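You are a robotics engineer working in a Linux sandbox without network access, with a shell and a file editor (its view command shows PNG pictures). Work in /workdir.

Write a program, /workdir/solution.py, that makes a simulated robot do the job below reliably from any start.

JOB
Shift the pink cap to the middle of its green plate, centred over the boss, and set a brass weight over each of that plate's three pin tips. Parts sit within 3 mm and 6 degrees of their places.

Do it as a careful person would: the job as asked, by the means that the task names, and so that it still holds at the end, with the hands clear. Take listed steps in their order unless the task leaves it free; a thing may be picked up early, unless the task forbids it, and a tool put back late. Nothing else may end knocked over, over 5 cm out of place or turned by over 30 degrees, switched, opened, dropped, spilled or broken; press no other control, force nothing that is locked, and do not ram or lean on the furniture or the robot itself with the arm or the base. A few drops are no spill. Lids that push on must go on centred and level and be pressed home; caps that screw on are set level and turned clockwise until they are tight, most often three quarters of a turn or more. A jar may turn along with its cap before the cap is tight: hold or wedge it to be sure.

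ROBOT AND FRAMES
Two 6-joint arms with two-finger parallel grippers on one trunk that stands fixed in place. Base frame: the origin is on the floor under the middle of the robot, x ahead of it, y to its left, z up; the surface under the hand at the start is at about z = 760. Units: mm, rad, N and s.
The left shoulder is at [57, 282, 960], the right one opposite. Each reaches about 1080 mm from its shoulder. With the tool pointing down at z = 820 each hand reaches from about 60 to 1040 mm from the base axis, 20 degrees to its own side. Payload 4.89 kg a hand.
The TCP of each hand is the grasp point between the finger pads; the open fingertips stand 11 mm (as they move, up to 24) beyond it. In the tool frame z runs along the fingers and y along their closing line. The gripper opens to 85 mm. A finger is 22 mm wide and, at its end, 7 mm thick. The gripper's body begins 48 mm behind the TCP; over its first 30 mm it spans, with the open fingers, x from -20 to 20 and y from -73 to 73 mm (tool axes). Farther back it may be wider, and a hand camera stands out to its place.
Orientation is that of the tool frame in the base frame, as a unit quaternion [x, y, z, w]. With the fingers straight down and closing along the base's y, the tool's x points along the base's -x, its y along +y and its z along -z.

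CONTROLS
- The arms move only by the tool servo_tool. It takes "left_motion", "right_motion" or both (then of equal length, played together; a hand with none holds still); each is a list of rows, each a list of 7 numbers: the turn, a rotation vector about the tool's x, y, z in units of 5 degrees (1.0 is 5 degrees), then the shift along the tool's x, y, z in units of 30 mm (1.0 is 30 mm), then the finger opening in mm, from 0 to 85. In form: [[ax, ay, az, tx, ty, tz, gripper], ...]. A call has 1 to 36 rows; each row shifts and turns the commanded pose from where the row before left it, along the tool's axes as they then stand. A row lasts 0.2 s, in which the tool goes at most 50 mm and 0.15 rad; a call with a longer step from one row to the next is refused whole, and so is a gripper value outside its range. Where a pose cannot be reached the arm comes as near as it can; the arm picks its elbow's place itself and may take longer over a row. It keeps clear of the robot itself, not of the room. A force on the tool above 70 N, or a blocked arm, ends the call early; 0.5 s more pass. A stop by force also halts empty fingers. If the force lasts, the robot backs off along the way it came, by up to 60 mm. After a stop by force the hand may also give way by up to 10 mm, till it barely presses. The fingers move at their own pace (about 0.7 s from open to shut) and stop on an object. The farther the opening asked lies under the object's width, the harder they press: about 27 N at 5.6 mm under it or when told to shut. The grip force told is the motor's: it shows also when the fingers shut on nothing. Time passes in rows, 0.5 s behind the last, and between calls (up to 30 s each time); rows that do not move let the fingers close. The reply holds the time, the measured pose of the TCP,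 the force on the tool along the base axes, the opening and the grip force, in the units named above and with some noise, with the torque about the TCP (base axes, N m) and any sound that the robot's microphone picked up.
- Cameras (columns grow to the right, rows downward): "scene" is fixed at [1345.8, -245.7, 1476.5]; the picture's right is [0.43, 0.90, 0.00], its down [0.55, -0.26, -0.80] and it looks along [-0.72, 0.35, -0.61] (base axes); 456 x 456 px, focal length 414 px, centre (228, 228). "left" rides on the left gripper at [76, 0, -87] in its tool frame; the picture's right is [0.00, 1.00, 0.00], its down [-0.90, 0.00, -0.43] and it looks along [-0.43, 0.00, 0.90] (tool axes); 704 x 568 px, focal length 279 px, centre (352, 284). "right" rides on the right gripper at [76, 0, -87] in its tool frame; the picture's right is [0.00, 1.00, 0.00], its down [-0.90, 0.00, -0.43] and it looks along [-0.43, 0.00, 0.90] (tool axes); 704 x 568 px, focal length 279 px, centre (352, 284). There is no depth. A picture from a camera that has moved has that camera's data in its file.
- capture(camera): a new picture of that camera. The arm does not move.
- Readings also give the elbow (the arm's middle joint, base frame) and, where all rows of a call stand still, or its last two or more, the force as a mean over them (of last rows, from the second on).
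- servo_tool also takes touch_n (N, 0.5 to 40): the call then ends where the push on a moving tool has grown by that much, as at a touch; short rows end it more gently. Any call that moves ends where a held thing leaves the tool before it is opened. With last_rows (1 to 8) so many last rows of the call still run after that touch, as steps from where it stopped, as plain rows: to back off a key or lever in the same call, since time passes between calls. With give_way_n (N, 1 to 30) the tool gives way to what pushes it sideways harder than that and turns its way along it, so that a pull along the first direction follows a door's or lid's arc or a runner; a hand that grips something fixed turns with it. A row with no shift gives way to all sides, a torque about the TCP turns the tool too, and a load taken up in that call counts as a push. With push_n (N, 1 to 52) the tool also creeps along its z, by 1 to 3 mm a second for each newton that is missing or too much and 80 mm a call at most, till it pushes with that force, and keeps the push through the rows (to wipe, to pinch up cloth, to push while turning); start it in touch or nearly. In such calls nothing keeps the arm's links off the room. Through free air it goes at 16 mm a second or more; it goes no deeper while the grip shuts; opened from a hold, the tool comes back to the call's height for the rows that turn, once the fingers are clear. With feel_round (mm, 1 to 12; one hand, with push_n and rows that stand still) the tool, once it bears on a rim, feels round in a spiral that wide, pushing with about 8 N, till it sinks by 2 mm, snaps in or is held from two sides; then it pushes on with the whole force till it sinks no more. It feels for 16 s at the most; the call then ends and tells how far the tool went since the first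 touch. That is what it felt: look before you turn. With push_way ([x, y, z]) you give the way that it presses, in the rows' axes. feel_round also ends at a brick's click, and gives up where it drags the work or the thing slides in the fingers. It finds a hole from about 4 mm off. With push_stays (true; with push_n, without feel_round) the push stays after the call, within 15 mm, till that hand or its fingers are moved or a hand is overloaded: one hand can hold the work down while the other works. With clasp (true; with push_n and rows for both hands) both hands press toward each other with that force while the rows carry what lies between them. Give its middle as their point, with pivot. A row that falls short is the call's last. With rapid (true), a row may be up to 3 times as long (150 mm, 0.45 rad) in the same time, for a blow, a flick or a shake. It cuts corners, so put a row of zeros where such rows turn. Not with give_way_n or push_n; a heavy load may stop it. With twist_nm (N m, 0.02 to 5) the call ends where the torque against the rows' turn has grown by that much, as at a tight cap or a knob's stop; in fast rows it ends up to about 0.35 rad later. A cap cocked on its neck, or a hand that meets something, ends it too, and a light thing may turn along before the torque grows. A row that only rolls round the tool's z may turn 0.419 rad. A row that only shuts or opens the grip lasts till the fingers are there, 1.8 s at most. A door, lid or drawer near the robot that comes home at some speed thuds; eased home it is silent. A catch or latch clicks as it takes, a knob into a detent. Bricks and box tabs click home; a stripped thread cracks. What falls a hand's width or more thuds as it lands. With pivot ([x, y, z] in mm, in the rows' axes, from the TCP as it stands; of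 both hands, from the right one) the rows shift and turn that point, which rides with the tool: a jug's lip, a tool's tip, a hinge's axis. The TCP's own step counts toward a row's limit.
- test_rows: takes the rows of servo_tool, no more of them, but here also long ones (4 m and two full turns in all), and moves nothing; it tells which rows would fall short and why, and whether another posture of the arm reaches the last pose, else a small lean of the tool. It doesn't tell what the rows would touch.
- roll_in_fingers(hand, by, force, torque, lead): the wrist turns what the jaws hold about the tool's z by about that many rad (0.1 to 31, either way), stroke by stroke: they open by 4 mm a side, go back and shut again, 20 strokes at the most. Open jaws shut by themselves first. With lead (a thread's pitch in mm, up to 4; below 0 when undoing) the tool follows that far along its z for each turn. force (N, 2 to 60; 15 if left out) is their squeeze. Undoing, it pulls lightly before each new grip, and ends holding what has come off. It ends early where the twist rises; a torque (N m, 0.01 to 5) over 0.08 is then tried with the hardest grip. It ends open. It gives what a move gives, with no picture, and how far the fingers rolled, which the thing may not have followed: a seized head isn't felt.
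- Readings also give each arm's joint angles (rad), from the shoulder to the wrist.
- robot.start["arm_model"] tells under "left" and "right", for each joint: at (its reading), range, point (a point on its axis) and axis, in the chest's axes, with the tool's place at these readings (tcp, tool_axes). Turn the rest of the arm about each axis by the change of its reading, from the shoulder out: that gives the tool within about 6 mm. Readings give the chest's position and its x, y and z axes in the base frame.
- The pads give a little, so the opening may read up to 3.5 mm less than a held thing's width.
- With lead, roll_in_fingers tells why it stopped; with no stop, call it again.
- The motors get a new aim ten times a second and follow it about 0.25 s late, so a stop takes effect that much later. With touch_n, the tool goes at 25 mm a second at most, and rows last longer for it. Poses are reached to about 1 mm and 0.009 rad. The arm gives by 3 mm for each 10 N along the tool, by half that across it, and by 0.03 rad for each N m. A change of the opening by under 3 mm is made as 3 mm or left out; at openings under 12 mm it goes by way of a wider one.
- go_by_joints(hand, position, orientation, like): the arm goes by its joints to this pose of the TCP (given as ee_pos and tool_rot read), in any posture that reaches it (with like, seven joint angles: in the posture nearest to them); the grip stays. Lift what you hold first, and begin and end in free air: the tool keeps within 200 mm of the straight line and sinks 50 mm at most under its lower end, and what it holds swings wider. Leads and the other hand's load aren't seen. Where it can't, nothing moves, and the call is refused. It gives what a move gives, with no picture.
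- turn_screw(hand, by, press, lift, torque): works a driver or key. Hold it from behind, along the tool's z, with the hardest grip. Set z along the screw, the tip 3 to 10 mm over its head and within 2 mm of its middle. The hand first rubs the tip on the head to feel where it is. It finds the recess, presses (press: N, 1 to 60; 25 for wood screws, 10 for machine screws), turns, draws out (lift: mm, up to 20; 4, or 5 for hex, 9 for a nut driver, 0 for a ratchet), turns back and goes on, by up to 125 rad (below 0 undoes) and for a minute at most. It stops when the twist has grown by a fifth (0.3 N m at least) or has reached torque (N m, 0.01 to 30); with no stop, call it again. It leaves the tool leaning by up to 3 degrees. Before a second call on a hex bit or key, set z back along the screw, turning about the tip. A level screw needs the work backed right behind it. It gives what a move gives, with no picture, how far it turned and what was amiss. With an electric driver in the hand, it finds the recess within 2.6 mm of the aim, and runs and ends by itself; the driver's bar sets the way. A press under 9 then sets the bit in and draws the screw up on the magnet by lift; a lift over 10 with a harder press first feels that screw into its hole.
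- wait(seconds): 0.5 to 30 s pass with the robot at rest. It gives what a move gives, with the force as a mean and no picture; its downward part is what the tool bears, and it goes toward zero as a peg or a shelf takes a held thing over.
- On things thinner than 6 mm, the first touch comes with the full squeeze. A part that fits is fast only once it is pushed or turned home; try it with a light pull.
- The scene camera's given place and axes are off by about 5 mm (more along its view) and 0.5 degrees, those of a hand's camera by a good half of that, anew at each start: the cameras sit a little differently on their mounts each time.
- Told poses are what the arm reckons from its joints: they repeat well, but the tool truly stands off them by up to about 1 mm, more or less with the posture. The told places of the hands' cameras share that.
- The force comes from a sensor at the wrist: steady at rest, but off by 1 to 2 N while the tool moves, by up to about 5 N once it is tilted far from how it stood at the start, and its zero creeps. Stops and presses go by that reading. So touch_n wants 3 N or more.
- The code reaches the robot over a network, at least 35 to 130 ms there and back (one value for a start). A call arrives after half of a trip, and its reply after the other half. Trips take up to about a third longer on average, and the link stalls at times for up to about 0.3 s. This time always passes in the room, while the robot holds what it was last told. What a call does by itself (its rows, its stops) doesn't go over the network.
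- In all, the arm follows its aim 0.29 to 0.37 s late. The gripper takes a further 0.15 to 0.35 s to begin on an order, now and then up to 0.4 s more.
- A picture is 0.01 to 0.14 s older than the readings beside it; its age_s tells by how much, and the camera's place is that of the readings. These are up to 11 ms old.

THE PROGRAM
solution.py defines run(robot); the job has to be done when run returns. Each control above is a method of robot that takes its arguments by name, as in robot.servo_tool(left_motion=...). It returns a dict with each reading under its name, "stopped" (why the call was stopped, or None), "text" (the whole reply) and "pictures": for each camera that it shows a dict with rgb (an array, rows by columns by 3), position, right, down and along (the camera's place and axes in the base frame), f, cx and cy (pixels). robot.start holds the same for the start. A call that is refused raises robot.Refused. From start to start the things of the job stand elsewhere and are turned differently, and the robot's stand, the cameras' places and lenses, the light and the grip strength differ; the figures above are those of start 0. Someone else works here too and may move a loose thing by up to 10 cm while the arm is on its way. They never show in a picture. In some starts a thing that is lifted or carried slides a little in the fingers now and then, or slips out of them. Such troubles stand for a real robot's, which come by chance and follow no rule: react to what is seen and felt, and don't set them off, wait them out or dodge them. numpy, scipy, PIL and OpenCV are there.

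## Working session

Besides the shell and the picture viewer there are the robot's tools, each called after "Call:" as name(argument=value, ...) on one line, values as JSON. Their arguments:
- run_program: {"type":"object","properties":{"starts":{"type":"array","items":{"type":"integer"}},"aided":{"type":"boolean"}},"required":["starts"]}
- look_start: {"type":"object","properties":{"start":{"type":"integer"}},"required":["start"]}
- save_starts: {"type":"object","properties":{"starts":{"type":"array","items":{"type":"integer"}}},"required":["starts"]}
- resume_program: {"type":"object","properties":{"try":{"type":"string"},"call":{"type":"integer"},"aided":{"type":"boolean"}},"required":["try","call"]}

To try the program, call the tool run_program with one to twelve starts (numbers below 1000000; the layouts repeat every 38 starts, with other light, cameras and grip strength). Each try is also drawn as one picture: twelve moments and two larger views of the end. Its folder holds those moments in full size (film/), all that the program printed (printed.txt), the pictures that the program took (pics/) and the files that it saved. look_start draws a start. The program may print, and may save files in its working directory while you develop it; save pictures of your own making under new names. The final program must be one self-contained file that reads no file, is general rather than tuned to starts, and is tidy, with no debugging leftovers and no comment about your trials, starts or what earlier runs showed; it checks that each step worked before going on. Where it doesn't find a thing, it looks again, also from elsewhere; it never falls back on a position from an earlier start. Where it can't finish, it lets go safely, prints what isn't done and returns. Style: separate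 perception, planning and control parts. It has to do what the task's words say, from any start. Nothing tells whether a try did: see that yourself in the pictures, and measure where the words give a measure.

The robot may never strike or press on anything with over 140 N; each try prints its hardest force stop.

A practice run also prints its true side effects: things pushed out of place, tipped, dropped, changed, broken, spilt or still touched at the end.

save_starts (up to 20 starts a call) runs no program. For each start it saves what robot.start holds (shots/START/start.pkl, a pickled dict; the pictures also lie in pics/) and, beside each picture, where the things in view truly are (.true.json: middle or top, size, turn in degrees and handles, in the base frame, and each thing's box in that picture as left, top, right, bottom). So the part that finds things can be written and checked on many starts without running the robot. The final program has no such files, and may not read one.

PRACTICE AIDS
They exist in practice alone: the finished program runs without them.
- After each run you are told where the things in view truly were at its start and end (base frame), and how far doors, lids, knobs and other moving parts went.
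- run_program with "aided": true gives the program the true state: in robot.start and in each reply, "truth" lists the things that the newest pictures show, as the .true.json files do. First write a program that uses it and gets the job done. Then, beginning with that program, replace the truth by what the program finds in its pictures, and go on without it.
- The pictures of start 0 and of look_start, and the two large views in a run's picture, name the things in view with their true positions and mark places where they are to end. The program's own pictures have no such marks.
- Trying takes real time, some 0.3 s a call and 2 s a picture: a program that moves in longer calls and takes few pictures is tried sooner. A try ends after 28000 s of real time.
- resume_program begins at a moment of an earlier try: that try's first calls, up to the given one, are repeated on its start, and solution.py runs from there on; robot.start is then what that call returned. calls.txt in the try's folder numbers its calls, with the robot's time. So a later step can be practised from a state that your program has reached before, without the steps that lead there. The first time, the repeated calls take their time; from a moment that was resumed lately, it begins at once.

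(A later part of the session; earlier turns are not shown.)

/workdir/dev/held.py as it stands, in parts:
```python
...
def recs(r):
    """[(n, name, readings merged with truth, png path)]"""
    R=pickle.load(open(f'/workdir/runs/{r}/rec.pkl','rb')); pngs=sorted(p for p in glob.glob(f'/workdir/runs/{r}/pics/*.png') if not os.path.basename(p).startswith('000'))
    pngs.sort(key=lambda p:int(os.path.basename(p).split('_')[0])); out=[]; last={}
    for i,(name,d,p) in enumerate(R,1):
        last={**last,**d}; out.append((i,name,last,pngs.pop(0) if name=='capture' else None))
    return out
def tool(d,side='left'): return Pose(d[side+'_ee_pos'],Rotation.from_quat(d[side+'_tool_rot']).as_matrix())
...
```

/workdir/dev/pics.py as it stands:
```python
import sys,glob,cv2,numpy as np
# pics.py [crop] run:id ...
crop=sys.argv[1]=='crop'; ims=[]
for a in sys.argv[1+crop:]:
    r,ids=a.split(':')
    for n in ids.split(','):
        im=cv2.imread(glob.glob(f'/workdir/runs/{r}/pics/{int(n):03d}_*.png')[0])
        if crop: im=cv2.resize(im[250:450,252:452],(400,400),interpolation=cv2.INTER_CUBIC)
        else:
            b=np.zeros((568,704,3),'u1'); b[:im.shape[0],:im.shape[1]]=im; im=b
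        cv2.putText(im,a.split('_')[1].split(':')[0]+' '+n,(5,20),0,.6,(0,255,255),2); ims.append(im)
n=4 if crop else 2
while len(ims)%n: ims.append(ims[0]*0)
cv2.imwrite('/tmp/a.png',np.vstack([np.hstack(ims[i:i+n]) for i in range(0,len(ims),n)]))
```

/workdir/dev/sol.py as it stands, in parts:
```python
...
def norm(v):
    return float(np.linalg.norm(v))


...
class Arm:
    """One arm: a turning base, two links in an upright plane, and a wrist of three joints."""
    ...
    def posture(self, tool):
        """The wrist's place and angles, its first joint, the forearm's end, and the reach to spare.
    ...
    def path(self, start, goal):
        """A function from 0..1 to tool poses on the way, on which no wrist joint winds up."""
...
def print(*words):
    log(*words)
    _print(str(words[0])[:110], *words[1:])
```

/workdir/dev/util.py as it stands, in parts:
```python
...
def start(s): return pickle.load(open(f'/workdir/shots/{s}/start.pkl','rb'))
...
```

```bash
cd /workdir; head -40 runs/016_start167/log.txt | cut -c1-240; echo; grep -v audit runs/016_start169/log.txt | cut -c1-200 | head -20; echo; grep -v audit runs/016_start170/log.txt | cut -c1-200; head -60 runs/016_start167/calls.txt | tr '\n' ';'
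```

```text
calibrated left 4 [982.82 124.15 801.65] 803 [ 2.89 -1.06 -1.  ]
inspect cap [757.82 114.23 780.  ] [758.46 114.83 780.  ] [757.35 115.78 773.11] [-0.25 -0.03 -0.97] 0.97
move left 1.6 [543.12  52.31 796.4 ] [0. 1. 0.] pick [754.95 115.5  783.48] [ 0.42  0.05 -0.9 ] [-0.9  -0.1  -0.43] put [ 0.    0.77 -0.64] [0.   0.64 0.77]
pick cap [-0.89  0.5   0.67] held [ 3.23  1.42 10.08] planned [ 1.5  -0.59 10.76] 71.9 19.9
slid [-1.26  0.14  0.54] 1.74
put cap True [ 0.14 -0.28  2.49] slack 164.13
inspect cap [543.12  52.31 796.4 ] [535.61 100.59 784.  ] [534.96 101.89 773.03] [-0. -0. -1.] 0.79
calibrated right 2 [981.81 122.96 800.64] 562 [ 1.23  0.35 -1.43]
Trouble: stopped in row 6 (right hand): the arm was blocked (forearm on something outside); the commanded pose is now the measured one.
inspect cap [543.12  52.31 796.4 ] [534.1  100.55 780.  ] [534.25 100.76 772.5 ] [ 0.02 -0.05 -1.  ] 0.91
Trouble: stopped in row 6 (right hand): the arm was blocked (forearm on something outside); the commanded pose is now the measured one.
inspect cap [543.12  52.31 796.4 ] [535.18 102.36 780.  ] [534.59 100.88 772.44] [ 0.02 -0.06 -1.  ] 0.93
Trouble: stopped in row 7 (right hand): the arm was blocked (forearm on something outside); the commanded pose is now the measured one.
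inspect cap [543.12  52.31 796.4 ] [533.89 100.2  780.  ] [534.14 100.68 772.48] [ 0.02 -0.06 -1.  ] 0.91
Trouble: stopped in row 7 (right hand): the arm was blocked (forearm on something outside); the commanded pose is now the measured one.
inspect cap [543.12  52.31 796.4 ] [533.97 100.75 780.  ] [534.25 100.78 772.86] [ 0.02 -0.06 -1.  ] 0.91
Trouble: stopped in row 6 (right hand): the arm was blocked (forearm on something outside); the commanded pose is now the measured one.
inspect cap [543.12  52.31 796.4 ] [534.3  100.64 780.  ] [534.52 100.46 772.65] [ 0. -0. -1.] 0.93
Trouble: stopped in row 6 (right hand): the arm was blocked (forearm on something outside); the commanded pose is now the measured one.
inspect cap [543.12  52.31 796.4 ] [534.07 100.44 780.  ] [534.38 100.51 772.62] [ 0.01 -0.05 -1.  ] 0.94
Trouble: stopped in row 6 (right hand): the arm was blocked (forearm on something outside); the commanded pose is now the measured one.
inspect cap [543.12  52.31 796.4 ] [535.   102.72 780.  ] [534.14 100.83 772.33] [ 0.02 -0.05 -1.  ] 0.9
Trouble: stopped in row 7 (right hand): the arm was blocked (forearm on something outside); the commanded pose is now the measured one.
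inspect cap [543.12  52.31 796.4 ] [534.92 102.28 780.  ] [534.24 100.79 772.48] [ 0.02 -0.06 -1.  ] 0.92
Trouble: stopped in row 6 (right hand): the arm was blocked (forearm on something outside); the commanded pose is now the measured one.
inspect cap [543.12  52.31 796.4 ] [534.15 100.68 780.  ] [534.32 100.42 772.6 ] [ 0. -0. -1.] 0.94
Trouble: stopped in row 6 (right hand): the arm was blocked (forearm on something outside); the commanded pose is now the measured one.
inspect cap [543.12  52.31 796.4 ] [533.95 101.08 780.  ] [534.37 100.91 772.77] [ 0.01 -0.06 -1.  ] 0.92
Trouble: stopped in row 6 (right hand): the arm was blocked (forearm on something outside); the commanded pose is now the measured one.
inspect cap [543.12  52.31 796.4 ] [535.12 102.73 780.  ] [534.38 101.07 772.51] [ 0.02 -0.05 -1.  ] 0.93
Trouble: stopped in row 6 (right hand): the arm was blocked (forearm on something outside); the commanded pose is now the measured one.
inspect cap [543.12  52.31 796.4 ] [534.95 102.23 780.  ] [534.42 100.93 772.58] [ 0.01 -0.06 -1.  ] 0.93
Trouble: stopped in row 7 (right hand): the arm was blocked (forearm on something outside); the commanded pose is now the measured one.
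inspect cap [543.12  52.31 796.4 ] [533.95 100.68 780.  ] [534.21 100.72 772.62] [ 0.01 -0.06 -1.  ] 0.92
Trouble: stopped in row 6 (right hand): the arm was blocked (forearm on something outside); the commanded pose is now the measured one.
inspect cap [543.12  52.31 796.4 ] [534.04 100.47 780.  ] [534.41 100.34 772.67] [ 0. -0. -1.] 0.92
Trouble: stopped in row 6 (right hand): the arm was blocked (forearm on something outside); the commanded pose is now the measured one.
inspect cap [543.12  52.31 796.4 ] [534.05 100.81 780.  ] [534.52 100.39 772.66] [ 0. -0. -1.] 0.9
Trouble: stopped in row 6 (right hand): the arm was blocked (forearm on something outside); the commanded pose is now the measured one.
inspect cap [543.12  52.31 796.4 ] [533.93 100.86 780.  ] [534.4  100.59 772.69] [ 0. -0. -1.] 0.94

calibrated left 4 [880.87 224.25 802.58] 896 [-3.26  1.36 -2.87]
inspect cap [818.3  158.59 808.  ] [813.18 153.8  820.  ] [814.65 153.75 817.98] [0.01 0.01 1.  ] 0.92
move left 3.75 [880.87 224.25 815.58] [-0. -0.  1.] pick [814.74 153.82 827.22] [-0.01 -0.01 -1.  ] [ 0.77 -0.64 -0.  ] put [ 0.  0. -1.] [ 0.81 -0.59  0.  ]
pick cap [ 0.03 -0.15 -0.69] held [ 0.79 -0.84 10.85] planned [-0.12 -0.1   9.23] 72.4 24.1
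slid [-0.37  0.49 -1.23] 3.01
put cap True [ 0.2  -0.61  0.08] slack 66.9
calibrated right 3 [880.93 224.57 801.34] 798 [ 0.93 -0.62  3.31]
inspect weight [420.49  20.89 772.  ] [425.34  17.13 784.  ] [423.91  16.97 775.04] [0. 0. 1.] 0.85
move left 1.4 [977.97 131.06 817.58] [-0. -0.  1.] pick [422.02  20.27 795.83] [ 0.17 -0.3  -0.94] [ 0.47 -0.81  0.34] put [ 0.26 -0.22 -0.94] [ 0.72 -0.6   0.34]
Trouble: the weight is no longer where it was seen.
inspect weight [423.91  16.97 775.04] [501.93 -11.63 784.  ] [502.48 -12.79 775.2 ] [-0.  0.  1.] 0.94
move left 1.39 [977.97 131.06 817.58] [-0. -0.  1.] pick [500.57  -9.5  795.98] [ 0.17 -0.3  -0.94] [ 0.47 -0.81  0.34] put [ 0.26 -0.22 -0.94] [ 0.72 -0.6   0.34]
pick weight [-0.6   0.38  0.01] held [-3.22 -0.7  20.92] planned [-2.95 -0.33 21.05] 23.8 27.3
slid [ 0.27 -0.13 -4.81] 0.0
put weight True [-0.42  0.4   1.28] slack 34.3
round True [-1.4  -0.03  0.59]
inspect weight [423.91  16.97 775.04] [472.65 -96.73 804.  ] [469.96 -94.95 774.97] [ 0. -0.  1.] 0.64
inspect weight [423.91  16.97 775.04] [471.4  -94.94 780.  ] [470.77 -94.97 775.15] [-0. -0.  1.] 1.01
move left 1.41 [977.71 248.36 817.58] [-0. -0.  1.] pick [469.88 -92.78 796.21] [ 0.1  -0.24 -0.97] [ 0.36 -0.9   0.26] put [ 0.22 -0.14 -0.97] [ 0.82 -0.51  0.26]
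pick weight [-0.98  0.64 -0.06] held [-1.25 -0.38 19.56] planned [-2.24 -0.67 21.2 ] 23.8 27.2

calibrated left 4 [932.55 223.96 802.21] 748 [-2.25  0.9   3.12]
inspect cap [811.61 210.78 820.  ] [817.44 217.4  816.  ] [818.83 215.91 816.11] [-0.  0.  1.] 0.88
move left 3.73 [932.55 223.96 815.21] [-0.  0.  1.] pick [818.83 215.91 825.34] [ 0. -0. -1.] [ 0.81 -0.59  0.  ] put [ 0. -0. -1.] [ 0.81 -0.59  0.  ]
pick cap [0.13 0.33 0.35] held [-2.21 -0.7   9.03] planned [0.09 0.35 9.23] 71.5 24.7
slid [-0.26 -0.19 -0.26] 4.58
put cap True [ 1.23 -0.67  0.82] slack 3.67
Trouble: the left hand did not get where it was sent.
Trouble: the left hand did not get where it was sent.
inspect weight [ 512.83 -144.15  796.  ] [ 513.13 -142.2   780.  ] [ 513.87 -142.33  775.35] [-0. -0.  1.] 1.02
move left 1.77 [1028.95  130.04  817.21] [-0.  0.  1.] pick [ 511.4  -136.24  795.23] [ 0.19 -0.46 -0.87] [ 0.32 -0.8   0.5 ] put [ 0.42 -0.27 -0.87] [ 0.73 -0.46  0.5 ]
pick weight [ 0.45  0.49 -0.02] held [-6.01 -0.63 19.6 ] planned [-4.    0.6  20.64] 23.9 29.5
slid [ 0.22 -0.02  0.19] 0.0
put weight True [ 0.22  0.29 -0.21] slack 25.53
inspect weight [ 558.05 -176.45  800.  ] [ 558.97 -174.33  780.  ] [ 559.6  -174.45  775.33] [-0. -0.  1.] 0.96
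move left 1.57 [1029.57  247.34  817.21] [-0.  0.  1.] pick [ 557.65 -169.63  795.72] [ 0.16 -0.39 -0.91] [ 0.34 -0.84  0.42] put [ 0.36 -0.23 -0.91] [ 0.77 -0.48  0.42]
pick weight [ 1.01 -0.19  0.01] held [-6.64 -0.44 21.29] planned [-4.4   0.87 20.45] 23.7 36.6
slid [ 0.05  0.04 -0.12] 0.0
put weight True [-0.33  0.06 -0.44] slack 32.27
inspect weight [514.86  -1.68 796.  ] [517.69   1.75 784.  ] [517.54   2.26 775.47] [0. 0. 1.] 1.08
move left 0.77 [817.25 131.47 817.21] [-0.  0.  1.] pick [517.55   2.26 792.57] [-0. -0. -1.] [ 0.5  -0.87  0.  ] put [ 0. -0. -1.] [ 0.72 -0.7   0.  ]
pick weight [-0.19  0.6   0.05] held [-1.83 -0.48 16.79] planned [ 0.61  0.14 17.11] 23.7 32.7
slid [-0.09  0.04 -0.31] 0.0
put weight True [0.09 0.46 1.65] slack 106.38
round True [-1.38  0.69  0.07]
Done: the cap and the three weights are in place.
1 4.2 s servo_tool;2 10.0 s servo_tool;3 10.1 s capture;4 14.1 s servo_tool;5 14.2 s capture;6 17.1 s servo_tool;7 17.2 s capture;8 21.1 s servo_tool;9 21.2 s capture;10 25.1 s servo_tool;11 25.2 s capture;12 32.3 s servo_tool;13 32.5 s capture;14 35.5 s servo_tool;15 35.6 s capture;16 39.0 s servo_tool;17 39.2 s capture;18 45.9 s servo_tool;19 46.1 s capture;20 48.9 s servo_tool;21 51.1 s servo_tool;22 51.3 s capture;23 53.7 s servo_tool;24 59.7 s servo_tool;25 59.9 s capture;26 61.5 s servo_tool;27 64.0 s servo_tool;28 66.0 s servo_tool;29 68.7 s servo_tool;30 78.3 s servo_tool;31 79.5 s servo_tool;32 79.6 s capture;33 82.7 s servo_tool;34 82.8 s capture;35 86.2 s servo_tool;36 86.3 s capture;37 92.2 s servo_tool;38 98.8 s servo_tool;39 98.9 s capture;40 102.0 s servo_tool;41 102.1 s capture;42 108.1 s servo_tool;43 108.2 s capture;44 110.0 s servo_tool;45 118.3 s servo_tool;46 118.4 s capture;47 121.7 s servo_tool;48 121.8 s capture;49 125.1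 s servo_tool;50 125.2 s capture;51 131.3 s servo_tool;52 131.4 s capture;53 133.2 s servo_tool;54 141.5 s servo_tool;55 141.7 s capture;56 144.9 s servo_tool;57 145.1 s capture;58 148.4 s servo_tool;59 148.5 s capture;60 154.6 s servo_tool;
```

View /workdir/runs/016_start167/film.png

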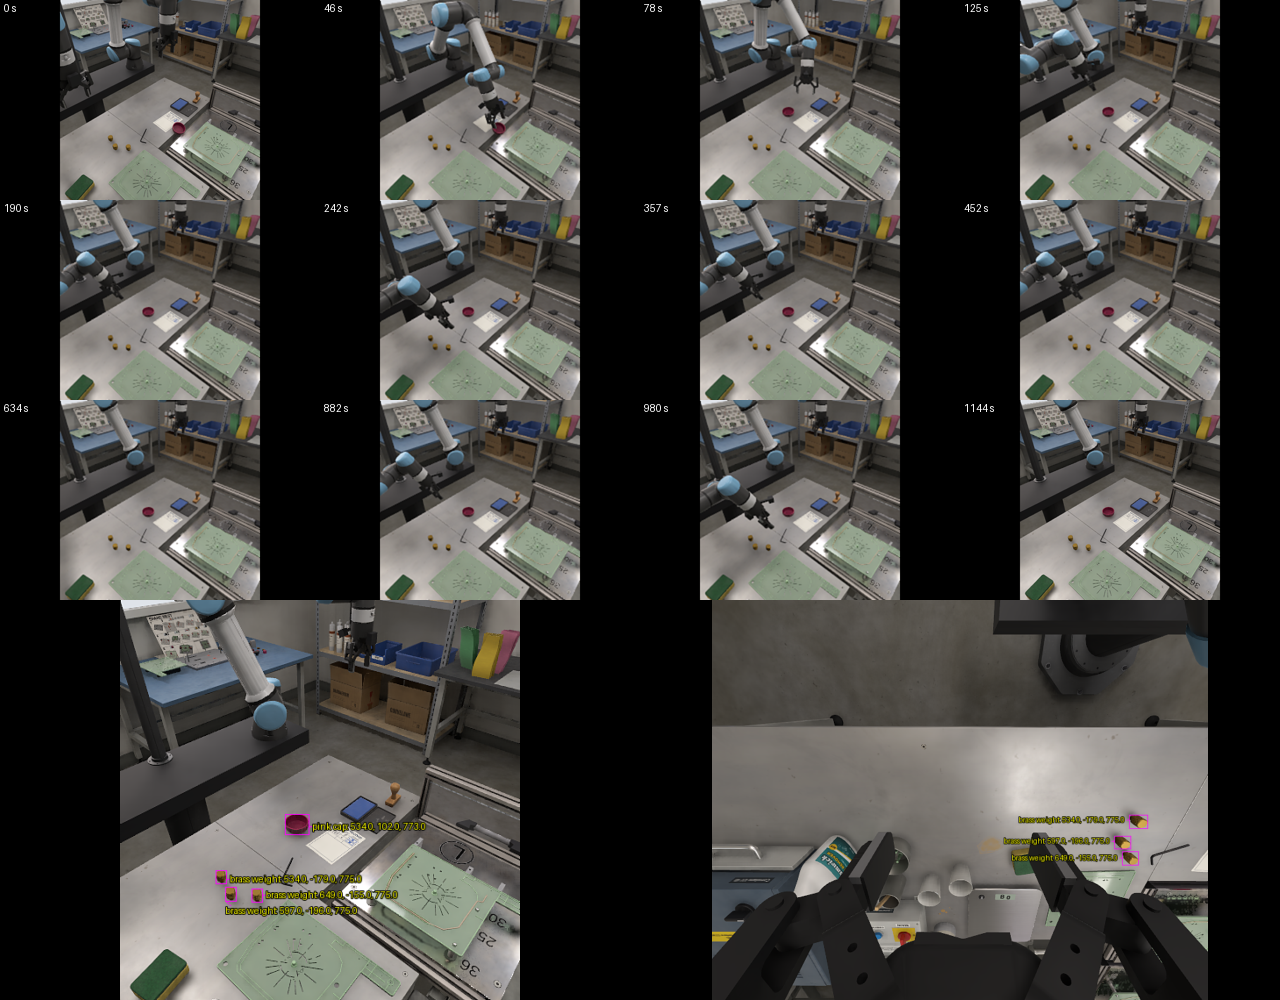

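```bash
cd /workdir/dev; cat > tr.py <<'E'
from held import *
r,a,b=sys.argv[1],int(sys.argv[2]),int(sys.argv[3]); s=int(r.split('start')[1]); st=start(s%38); A={h:Arm(st,h) for h in ('left','right')}; prev={}
for i,n,d,png in recs(r):
    for h in A:
        T=tool(d,h)
        if a<=i<=b and (h not in prev or norm(prev[h].p-T.p)>.3 or d['stopped'] and h in d['stopped']):
            P=A[h].posture(T); print(i,n[:5],h[0],T.p.round(0),T.axis,T.R[:,0],'el',np.round(d[h+'_elbow']),'j',P.joint.round(0),'sl',round(P.slack),'q',np.array(d[h+'_joint angles']),d[h+'_opening'],(d['stopped'] or '')[:75])
        prev[h]=T
    if png and a<=i<=b: print('    ',os.path.basename(png))
E
python tr.py 016_start167 27 54; python tr.py 016_start170 18 40 | cut -c1-200
```

```text
27 servo l [543.  40. 802.] [-0.02  0.75 -0.66] [-0.02  0.66  0.75] el [ 308.  213. 1237.] j [ 485.  -90. 1021.] sl 164 q [ 0.67  0.86  0.    1.29  1.52  2.18 -0.66] 71.9 stopped in row 9 (left hand): the force on the tool changed by as much as w
29 servo l [543.  40. 842.] [-0.02  0.75 -0.66] [-0.02  0.66  0.75] el [ 297.  223. 1253.] j [ 485.  -90. 1061.] sl 159 q [ 0.67  0.81  0.    1.27  1.45  2.18 -0.66] 85.1 
30 servo l [581. 206. 892.] [ 0.29 -0.41 -0.86] [ 0.5 -0.7  0.5] el [ 161.  418. 1373.] j [ 416.  302. 1071.] sl 450 q [-0.04  0.24  0.    2.21  2.76  1.13  2.22] 85.1 
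     042_left.png
33 servo l [440.  42. 892.] [ 0.28 -0.41 -0.87] [ 0.51 -0.7   0.5 ] el [ 130.  382. 1377.] j [ 289.  176. 1058.] sl 496 q [0.41 0.19 0.   2.34 2.98 1.3  2.66] 85.1 
     044_left.png
35 servo l [469. 205. 999.] [ 0.23 -0.25 -0.94] [ 0.63 -0.7   0.34] el [ -27.  418. 1376.] j [ 316.  272. 1202.] sl 459 q [ 0.06 -0.21  0.    2.24  2.29  1.33  2.39] 85.1 
     047_left.png
37 servo l [ 359.  611. 1097.] [ 0.   -0.01 -1.  ] [-1.   -0.01 -0.  ] el [ -28.  283. 1353.] j [ 301.  531. 1340.] sl 373 q [-0.96 -0.39  0.    2.    1.6   1.57 -0.95] 85.1 
38 servo r [883.  -5. 890.] [ 0.46  0.61 -0.64] [0.38 0.52 0.77] el [ 403. -350. 1201.] j [ 698. -167.  980.] sl 143 q [0.18 0.97 0.   1.2  2.89 1.02 2.6 ] 85.1 
     052_right.png
40 servo r [884.  42. 892.] [ 0.15  0.21 -0.97] [0.58 0.78 0.26] el [ 427. -287. 1129.] j [ 756.  -41. 1105.] sl 23 q [0.33 1.16 0.   0.47 1.84 1.42 2.55] 85.1 
     054_right.png
42 servo l [ 359.  611. 1097.] [ 0.   -0.01 -1.  ] [-1.   -0.01 -0.  ] el [ -28.  283. 1353.] j [ 301.  531. 1340.] sl 373 q [-0.96 -0.39  0.    2.    1.6   1.57 -0.95] 85.1 
42 servo r [ 875. -745.  891.] [ 0.5  -0.03 -0.87] [ 0.87 -0.06  0.5 ] el [ 325. -595. 1243.] j [ 681. -687. 1057.] sl 147 q [-0.61  0.84  0.    1.22  2.52  1.31  2.66] 85.1 
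     057_right.png
44 servo l [ 359.  612. 1097.] [ 0.   -0.01 -1.  ] [-1.   -0.01 -0.  ] el [ -28.  283. 1353.] j [ 302.  531. 1339.] sl 373 q [-0.96 -0.39  0.    2.    1.6   1.57 -0.95] 85.1 stopped in row 6 (right hand): the arm was blocked (forearm on something ou
44 servo r [ 869. -835.  892.] [ 0.49 -0.03 -0.87] [ 0.87 -0.06  0.5 ] el [ 323. -634. 1216.] j [ 680. -768. 1060.] sl 112 q [-0.7   0.92  0.    1.06  2.41  1.27  2.58] 85.1 stopped in row 6 (right hand): the arm was blocked (forearm on something ou
45 servo l [ 359.  611. 1097.] [ 0.   -0.01 -1.  ] [-1.   -0.01 -0.  ] el [ -28.  283. 1353.] j [ 301.  531. 1340.] sl 373 q [-0.96 -0.39  0.    2.    1.6   1.57 -0.95] 85.1 
45 servo r [388.  14. 894.] [ 0.22  0.45 -0.87] [0.4  0.77 0.5 ] el [ 127. -370. 1377.] j [ 258. -141. 1060.] sl 486 q [0.55 0.2  0.   2.31 2.96 1.3  2.66] 85.1 
     061_right.png
47 servo r [603. -95. 893.] [ 0.23  0.45 -0.86] [0.4  0.77 0.51] el [ 211. -388. 1356.] j [ 453. -219. 1069.] sl 382 q [0.16 0.37 0.   2.02 2.73 1.15 2.29] 85.1 
     063_right.png
49 servo r [ 500.   19. 1000.] [ 0.13  0.32 -0.94] [0.36 0.87 0.35] el [ 130. -376. 1377.] j [ 382. -102. 1201.] sl 322 q [0.48 0.2  0.   1.84 2.31 1.35 2.47] 85.1 
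     066_right.png
51 servo r [ 876. -744.  892.] [ 0.5  -0.03 -0.86] [ 0.86 -0.06  0.5 ] el [ 325. -594. 1243.] j [ 680. -686. 1056.] sl 149 q [-0.6   0.84  0.    1.23  2.53  1.31  2.67] 85.1 
     068_right.png
53 servo l [ 360.  612. 1097.] [ 0.   -0.01 -1.  ] [-1.   -0.01 -0.  ] el [ -27.  283. 1353.] j [ 301.  531. 1339.] sl 374 q [-0.96 -0.39  0.    2.    1.6   1.57 -0.95] 85.1 stopped in row 6 (right hand): the arm was blocked (forearm on something ou
53 servo r [ 869. -836.  892.] [ 0.5  -0.04 -0.87] [ 0.86 -0.06  0.5 ] el [ 323. -634. 1217.] j [ 679. -768. 1060.] sl 113 q [-0.7   0.92  0.    1.06  2.42  1.27  2.58] 85.1 stopped in row 6 (right hand): the arm was blocked (forearm on something ou
54 servo l [ 360.  611. 1097.] [ 0.   -0.01 -1.  ] [-1.   -0.01 -0.  ] el [ -28.  283. 1353.] j [ 302.  531. 1340.] sl 373 q [-0.96 -0.39  0.    2.    1.6   1.57 -0.95] 85.1 
54 servo r [387.  12. 896.] [ 0.22  0.45 -0.87] [0.39 0.77 0.5 ] el [ 124. -372. 1377.] j [ 256. -142. 1062.] sl 488 q [0.55 0.19 0.   2.32 2.96 1.3  2.65] 85.1 
18 servo l [819. 216. 825.] [-0. -0. -1.] [ 0.81 -0.59  0.  ] el [ 380.  384. 1238.] j [ 719.  226. 1067.] sl 134 q [0.09 0.86 0.   1.16 2.02 1.57 2.6 ] 85.3 
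     026_left.png
21 servo l [819. 216. 856.] [ 0. -0. -1.] [ 0.81 -0.59  0.  ] el [ 371.  385. 1248.] j [ 719.  225. 1098.] sl 129 q [0.09 0.83 0.   1.14 1.96 1.57 2.6 ] 71.5 
22 servo l [934. 222. 844.] [-0.  0. -1.] [ 0.81 -0.59 -0.  ] el [ 454.  384. 1115.] j [ 835.  229. 1086.] sl 20 q [0.07 1.2  0.   0.45 1.64 1.57 2.58] 71.5 
     030_left.png
24 servo l [933. 224. 834.] [-0.09 -0.02 -1.  ] [ 0.8  -0.6  -0.06] el [ 473.  387. 1055.] j [ 855.  235. 1084.] sl 2 q [0.06 1.35 0.   0.15 1.41 1.55 2.57] 71.5 
25 servo l [934. 223. 825.] [-0.09 -0.02 -1.  ] [ 0.8  -0.6  -0.06] el [ 473.  387. 1054.] j [ 856.  235. 1075.] sl 3 q [0.07 1.35 0.   0.17 1.43 1.55 2.57] 71.5 stopped in row 11 (left hand): the for
27 servo l [932. 225. 865.] [-0.08 -0.02 -1.  ] [ 0.8  -0.6  -0.05] el [ 475.  387. 1044.] j [ 852.  236. 1114.] sl 0 q [0.06 1.37 0.   0.02 1.31 1.54 2.57] 84.8 
29 servo l [930. 225. 882.] [-0.07 -0.02 -1.  ] [ 0.8  -0.6  -0.05] el [ 472.  387. 1059.] j [ 848.  235. 1131.] sl 1 q [0.07 1.33 0.   0.05 1.31 1.55 2.57] 84.8 
30 servo l [906. 374. 910.] [ 0.41 -0.28 -0.87] [ 0.72 -0.48  0.5 ] el [ 350.  474. 1266.] j [ 715.  422. 1082.] sl 164 q [-0.21  0.77  0.    1.29  2.44  1.2   2.41] 84.8 
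     040_left.png
32 servo l [784. 191. 911.] [ 0.42 -0.28 -0.87] [ 0.72 -0.48  0.5 ] el [ 291.  403. 1317.] j [ 594.  263. 1076.] sl 264 q [0.04 0.57 0.   1.66 2.69 1.31 2.66] 84.8 
     042_left.png
34 servo l [592.  -8. 894.] [ 0.16 -0.47 -0.87] [ 0.29 -0.81  0.5 ] el [ 238.  351. 1340.] j [ 464.  137. 1070.] sl 330 q [0.34 0.46 0.   1.87 2.68 1.17 2.32] 84.8 
     045_left.png
36 servo l [365. -87. 891.] [ 0.17 -0.47 -0.87] [ 0.29 -0.82  0.5 ] el [ 152.  334. 1366.] j [ 255.   84. 1056.] sl 440 q [0.69 0.3  0.   2.19 2.95 1.31 2.66] 84.8 
     047_left.png
38 servo l [ 512. -137.  840.] [ 0.19 -0.46 -0.87] [ 0.32 -0.8   0.5 ] el [ 257.  274. 1307.] j [ 391.   26. 1006.] sl 318 q [0.61 0.61 0.   1.83 2.9  1.3  2.62] 46.1 
     050_left.png
40 servo l [ 512. -136.  794.] [ 0.19 -0.46 -0.87] [ 0.32 -0.8   0.5 ] el [ 282.  257. 1284.] j [392.  27. 960.] sl 321 q [0.61 0.7  0.   1.84 2.99 1.3  2.62] 46.1 
```

```bash
cd /workdir; ls runs/016_start167/film runs/011_start13/film; sed -n 20,32p runs/016_start170/calls.txt; cd dev; python - <<'E'
from held import *
for r in ('011_start10','011_start13'):
    last=None
    for i,n,d,png in recs(r):
        for t in d['truth']:
            if t['name']=='pink cap' and (t['centre'],t['tilt'])!=last and i<50: last=(t['centre'],t['tilt']); print(r,i,last,d['left_opening'])
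E
cd ..; python dev/pics.py 016_start167:57,38,42,47
```

```text
runs/011_start13/film:
00_0s.png
01_16s.png
02_38s.png
03_49s.png
04_76s.png
05_100s.png
06_121s.png
07_144s.png
08_174s.png
09_194s.png
10_231s.png
11_270s.png

runs/016_start167/film:
00_0s.png
01_46s.png
02_78s.png
03_125s.png
04_190s.png
05_242s.png
06_357s.png
07_452s.png
08_634s.png
09_882s.png
10_980s.png
11_1144s.png
20 44.2 s capture
21 46.5 s servo_tool
22 49.5 s servo_tool
23 49.5 s capture
24 51.1 s servo_tool
25 53.9 s servo_tool
26 55.8 s servo_tool
27 58.4 s servo_tool
28 59.3 s servo_tool
29 60.2 s servo_tool
30 63.1 s servo_tool
31 63.1 s capture
32 66.1 s servo_tool
011_start10 1 ([756.0, 255.0, 772.0], 166) 85.2
011_start10 22 ([756.0, 255.0, 772.0], 167) 72.5
011_start10 24 ([756.0, 257.0, 802.0], 167) 72.5
011_start10 25 ([540.0, 277.0, 815.0], 92) 72.5
011_start10 27 ([541.0, 276.0, 805.0], 91) 72.5
011_start10 28 ([541.0, 275.0, 797.0], 91) 72.5
011_start10 29 ([536.0, 274.0, 796.0], 90) 85.2
011_start10 44 ([536.0, 274.0, 825.0], 90) 73.2
011_start10 45 ([981.0, 274.0, 833.0], 0) 73.2
011_start10 46 ([980.0, 274.0, 833.0], 0) 73.2
011_start10 47 ([982.0, 274.0, 824.0], 1) 73.2
011_start10 48 ([981.0, 274.0, 815.0], 0) 73.2
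011_start13 1 ([789.0, -37.0, 771.0], 172) 85.3
011_start13 22 ([790.0, -37.0, 771.0], 171) 71.6
011_start13 24 ([789.0, -36.0, 801.0], 171) 71.6
011_start13 25 ([544.0, 126.0, 814.0], 92) 71.6
011_start13 26 ([544.0, 126.0, 815.0], 92) 71.6
011_start13 27 ([540.0, 122.0, 806.0], 90) 71.6
011_start13 28 ([541.0, 122.0, 797.0], 90) 71.6
011_start13 29 ([544.0, 122.0, 797.0], 90) 85.0
011_start13 39 ([546.0, 122.0, 797.0], 90) 72.7
011_start13 41 ([546.0, 122.0, 826.0], 90) 72.7
011_start13 42 ([984.0, 127.0, 831.0], 5) 71.6
011_start13 44 ([981.0, 124.0, 823.0], 1) 71.6
011_start13 45 ([982.0, 124.0, 816.0], 1) 71.6
011_start13 46 ([981.0, 124.0, 815.0], 0) 85.3Traceback (most recent call last):
  File "/workdir/dev/pics.py", line 7, in <module>
    im=cv2.imread(glob.glob(f'/workdir/runs/{r}/pics/{int(n):03d}_*.png')[0])
                  ~~~~~~~~~~~~~~~~~~~~~~~~~~~~~~~~~~~~~~~~~~~~~~~~~~~~~~~^^^
IndexError: list index out of range
```

```bash
cd /workdir; ls runs/016_start167/pics | grep png | head -24 | tr '\n' ' '; python dev/pics.py 016_start167:57,36,42,47; python - <<'E'
import cv2,glob,numpy as np
ims=[cv2.imread(f) for f in sorted(glob.glob('/workdir/runs/016_start167/film/*.png'))]
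print(ims[0].shape)
cv2.imwrite('/tmp/b.png',np.vstack([np.hstack([cv2.resize(ims[i],None,fx=1.5,fy=1.5,interpolation=cv2.INTER_CUBIC) for i in r]) for r in ((1,2),(5,10))]))
E
```

```text
000_left.png 000_right.png 000_scene.png 004_left.png 006_left.png 009_left.png 011_left.png 014_left.png 017_left.png 019_left.png 022_left.png 025_left.png 029_left.png 033_left.png 042_left.png 044_left.png 047_left.png 052_right.png 054_right.png 057_right.png 061_right.png 063_right.png 066_right.png 068_right.png (400, 640, 3)Traceback (most recent call last):
  File "/workdir/dev/pics.py", line 7, in <module>
    im=cv2.imread(glob.glob(f'/workdir/runs/{r}/pics/{int(n):03d}_*.png')[0])
                  ~~~~~~~~~~~~~~~~~~~~~~~~~~~~~~~~~~~~~~~~~~~~~~~~~~~~~~~^^^
IndexError: list index out of range
```

```bash
cd /workdir; python dev/pics.py 016_start167:57,33,42,47
```

```text
(no output)
```

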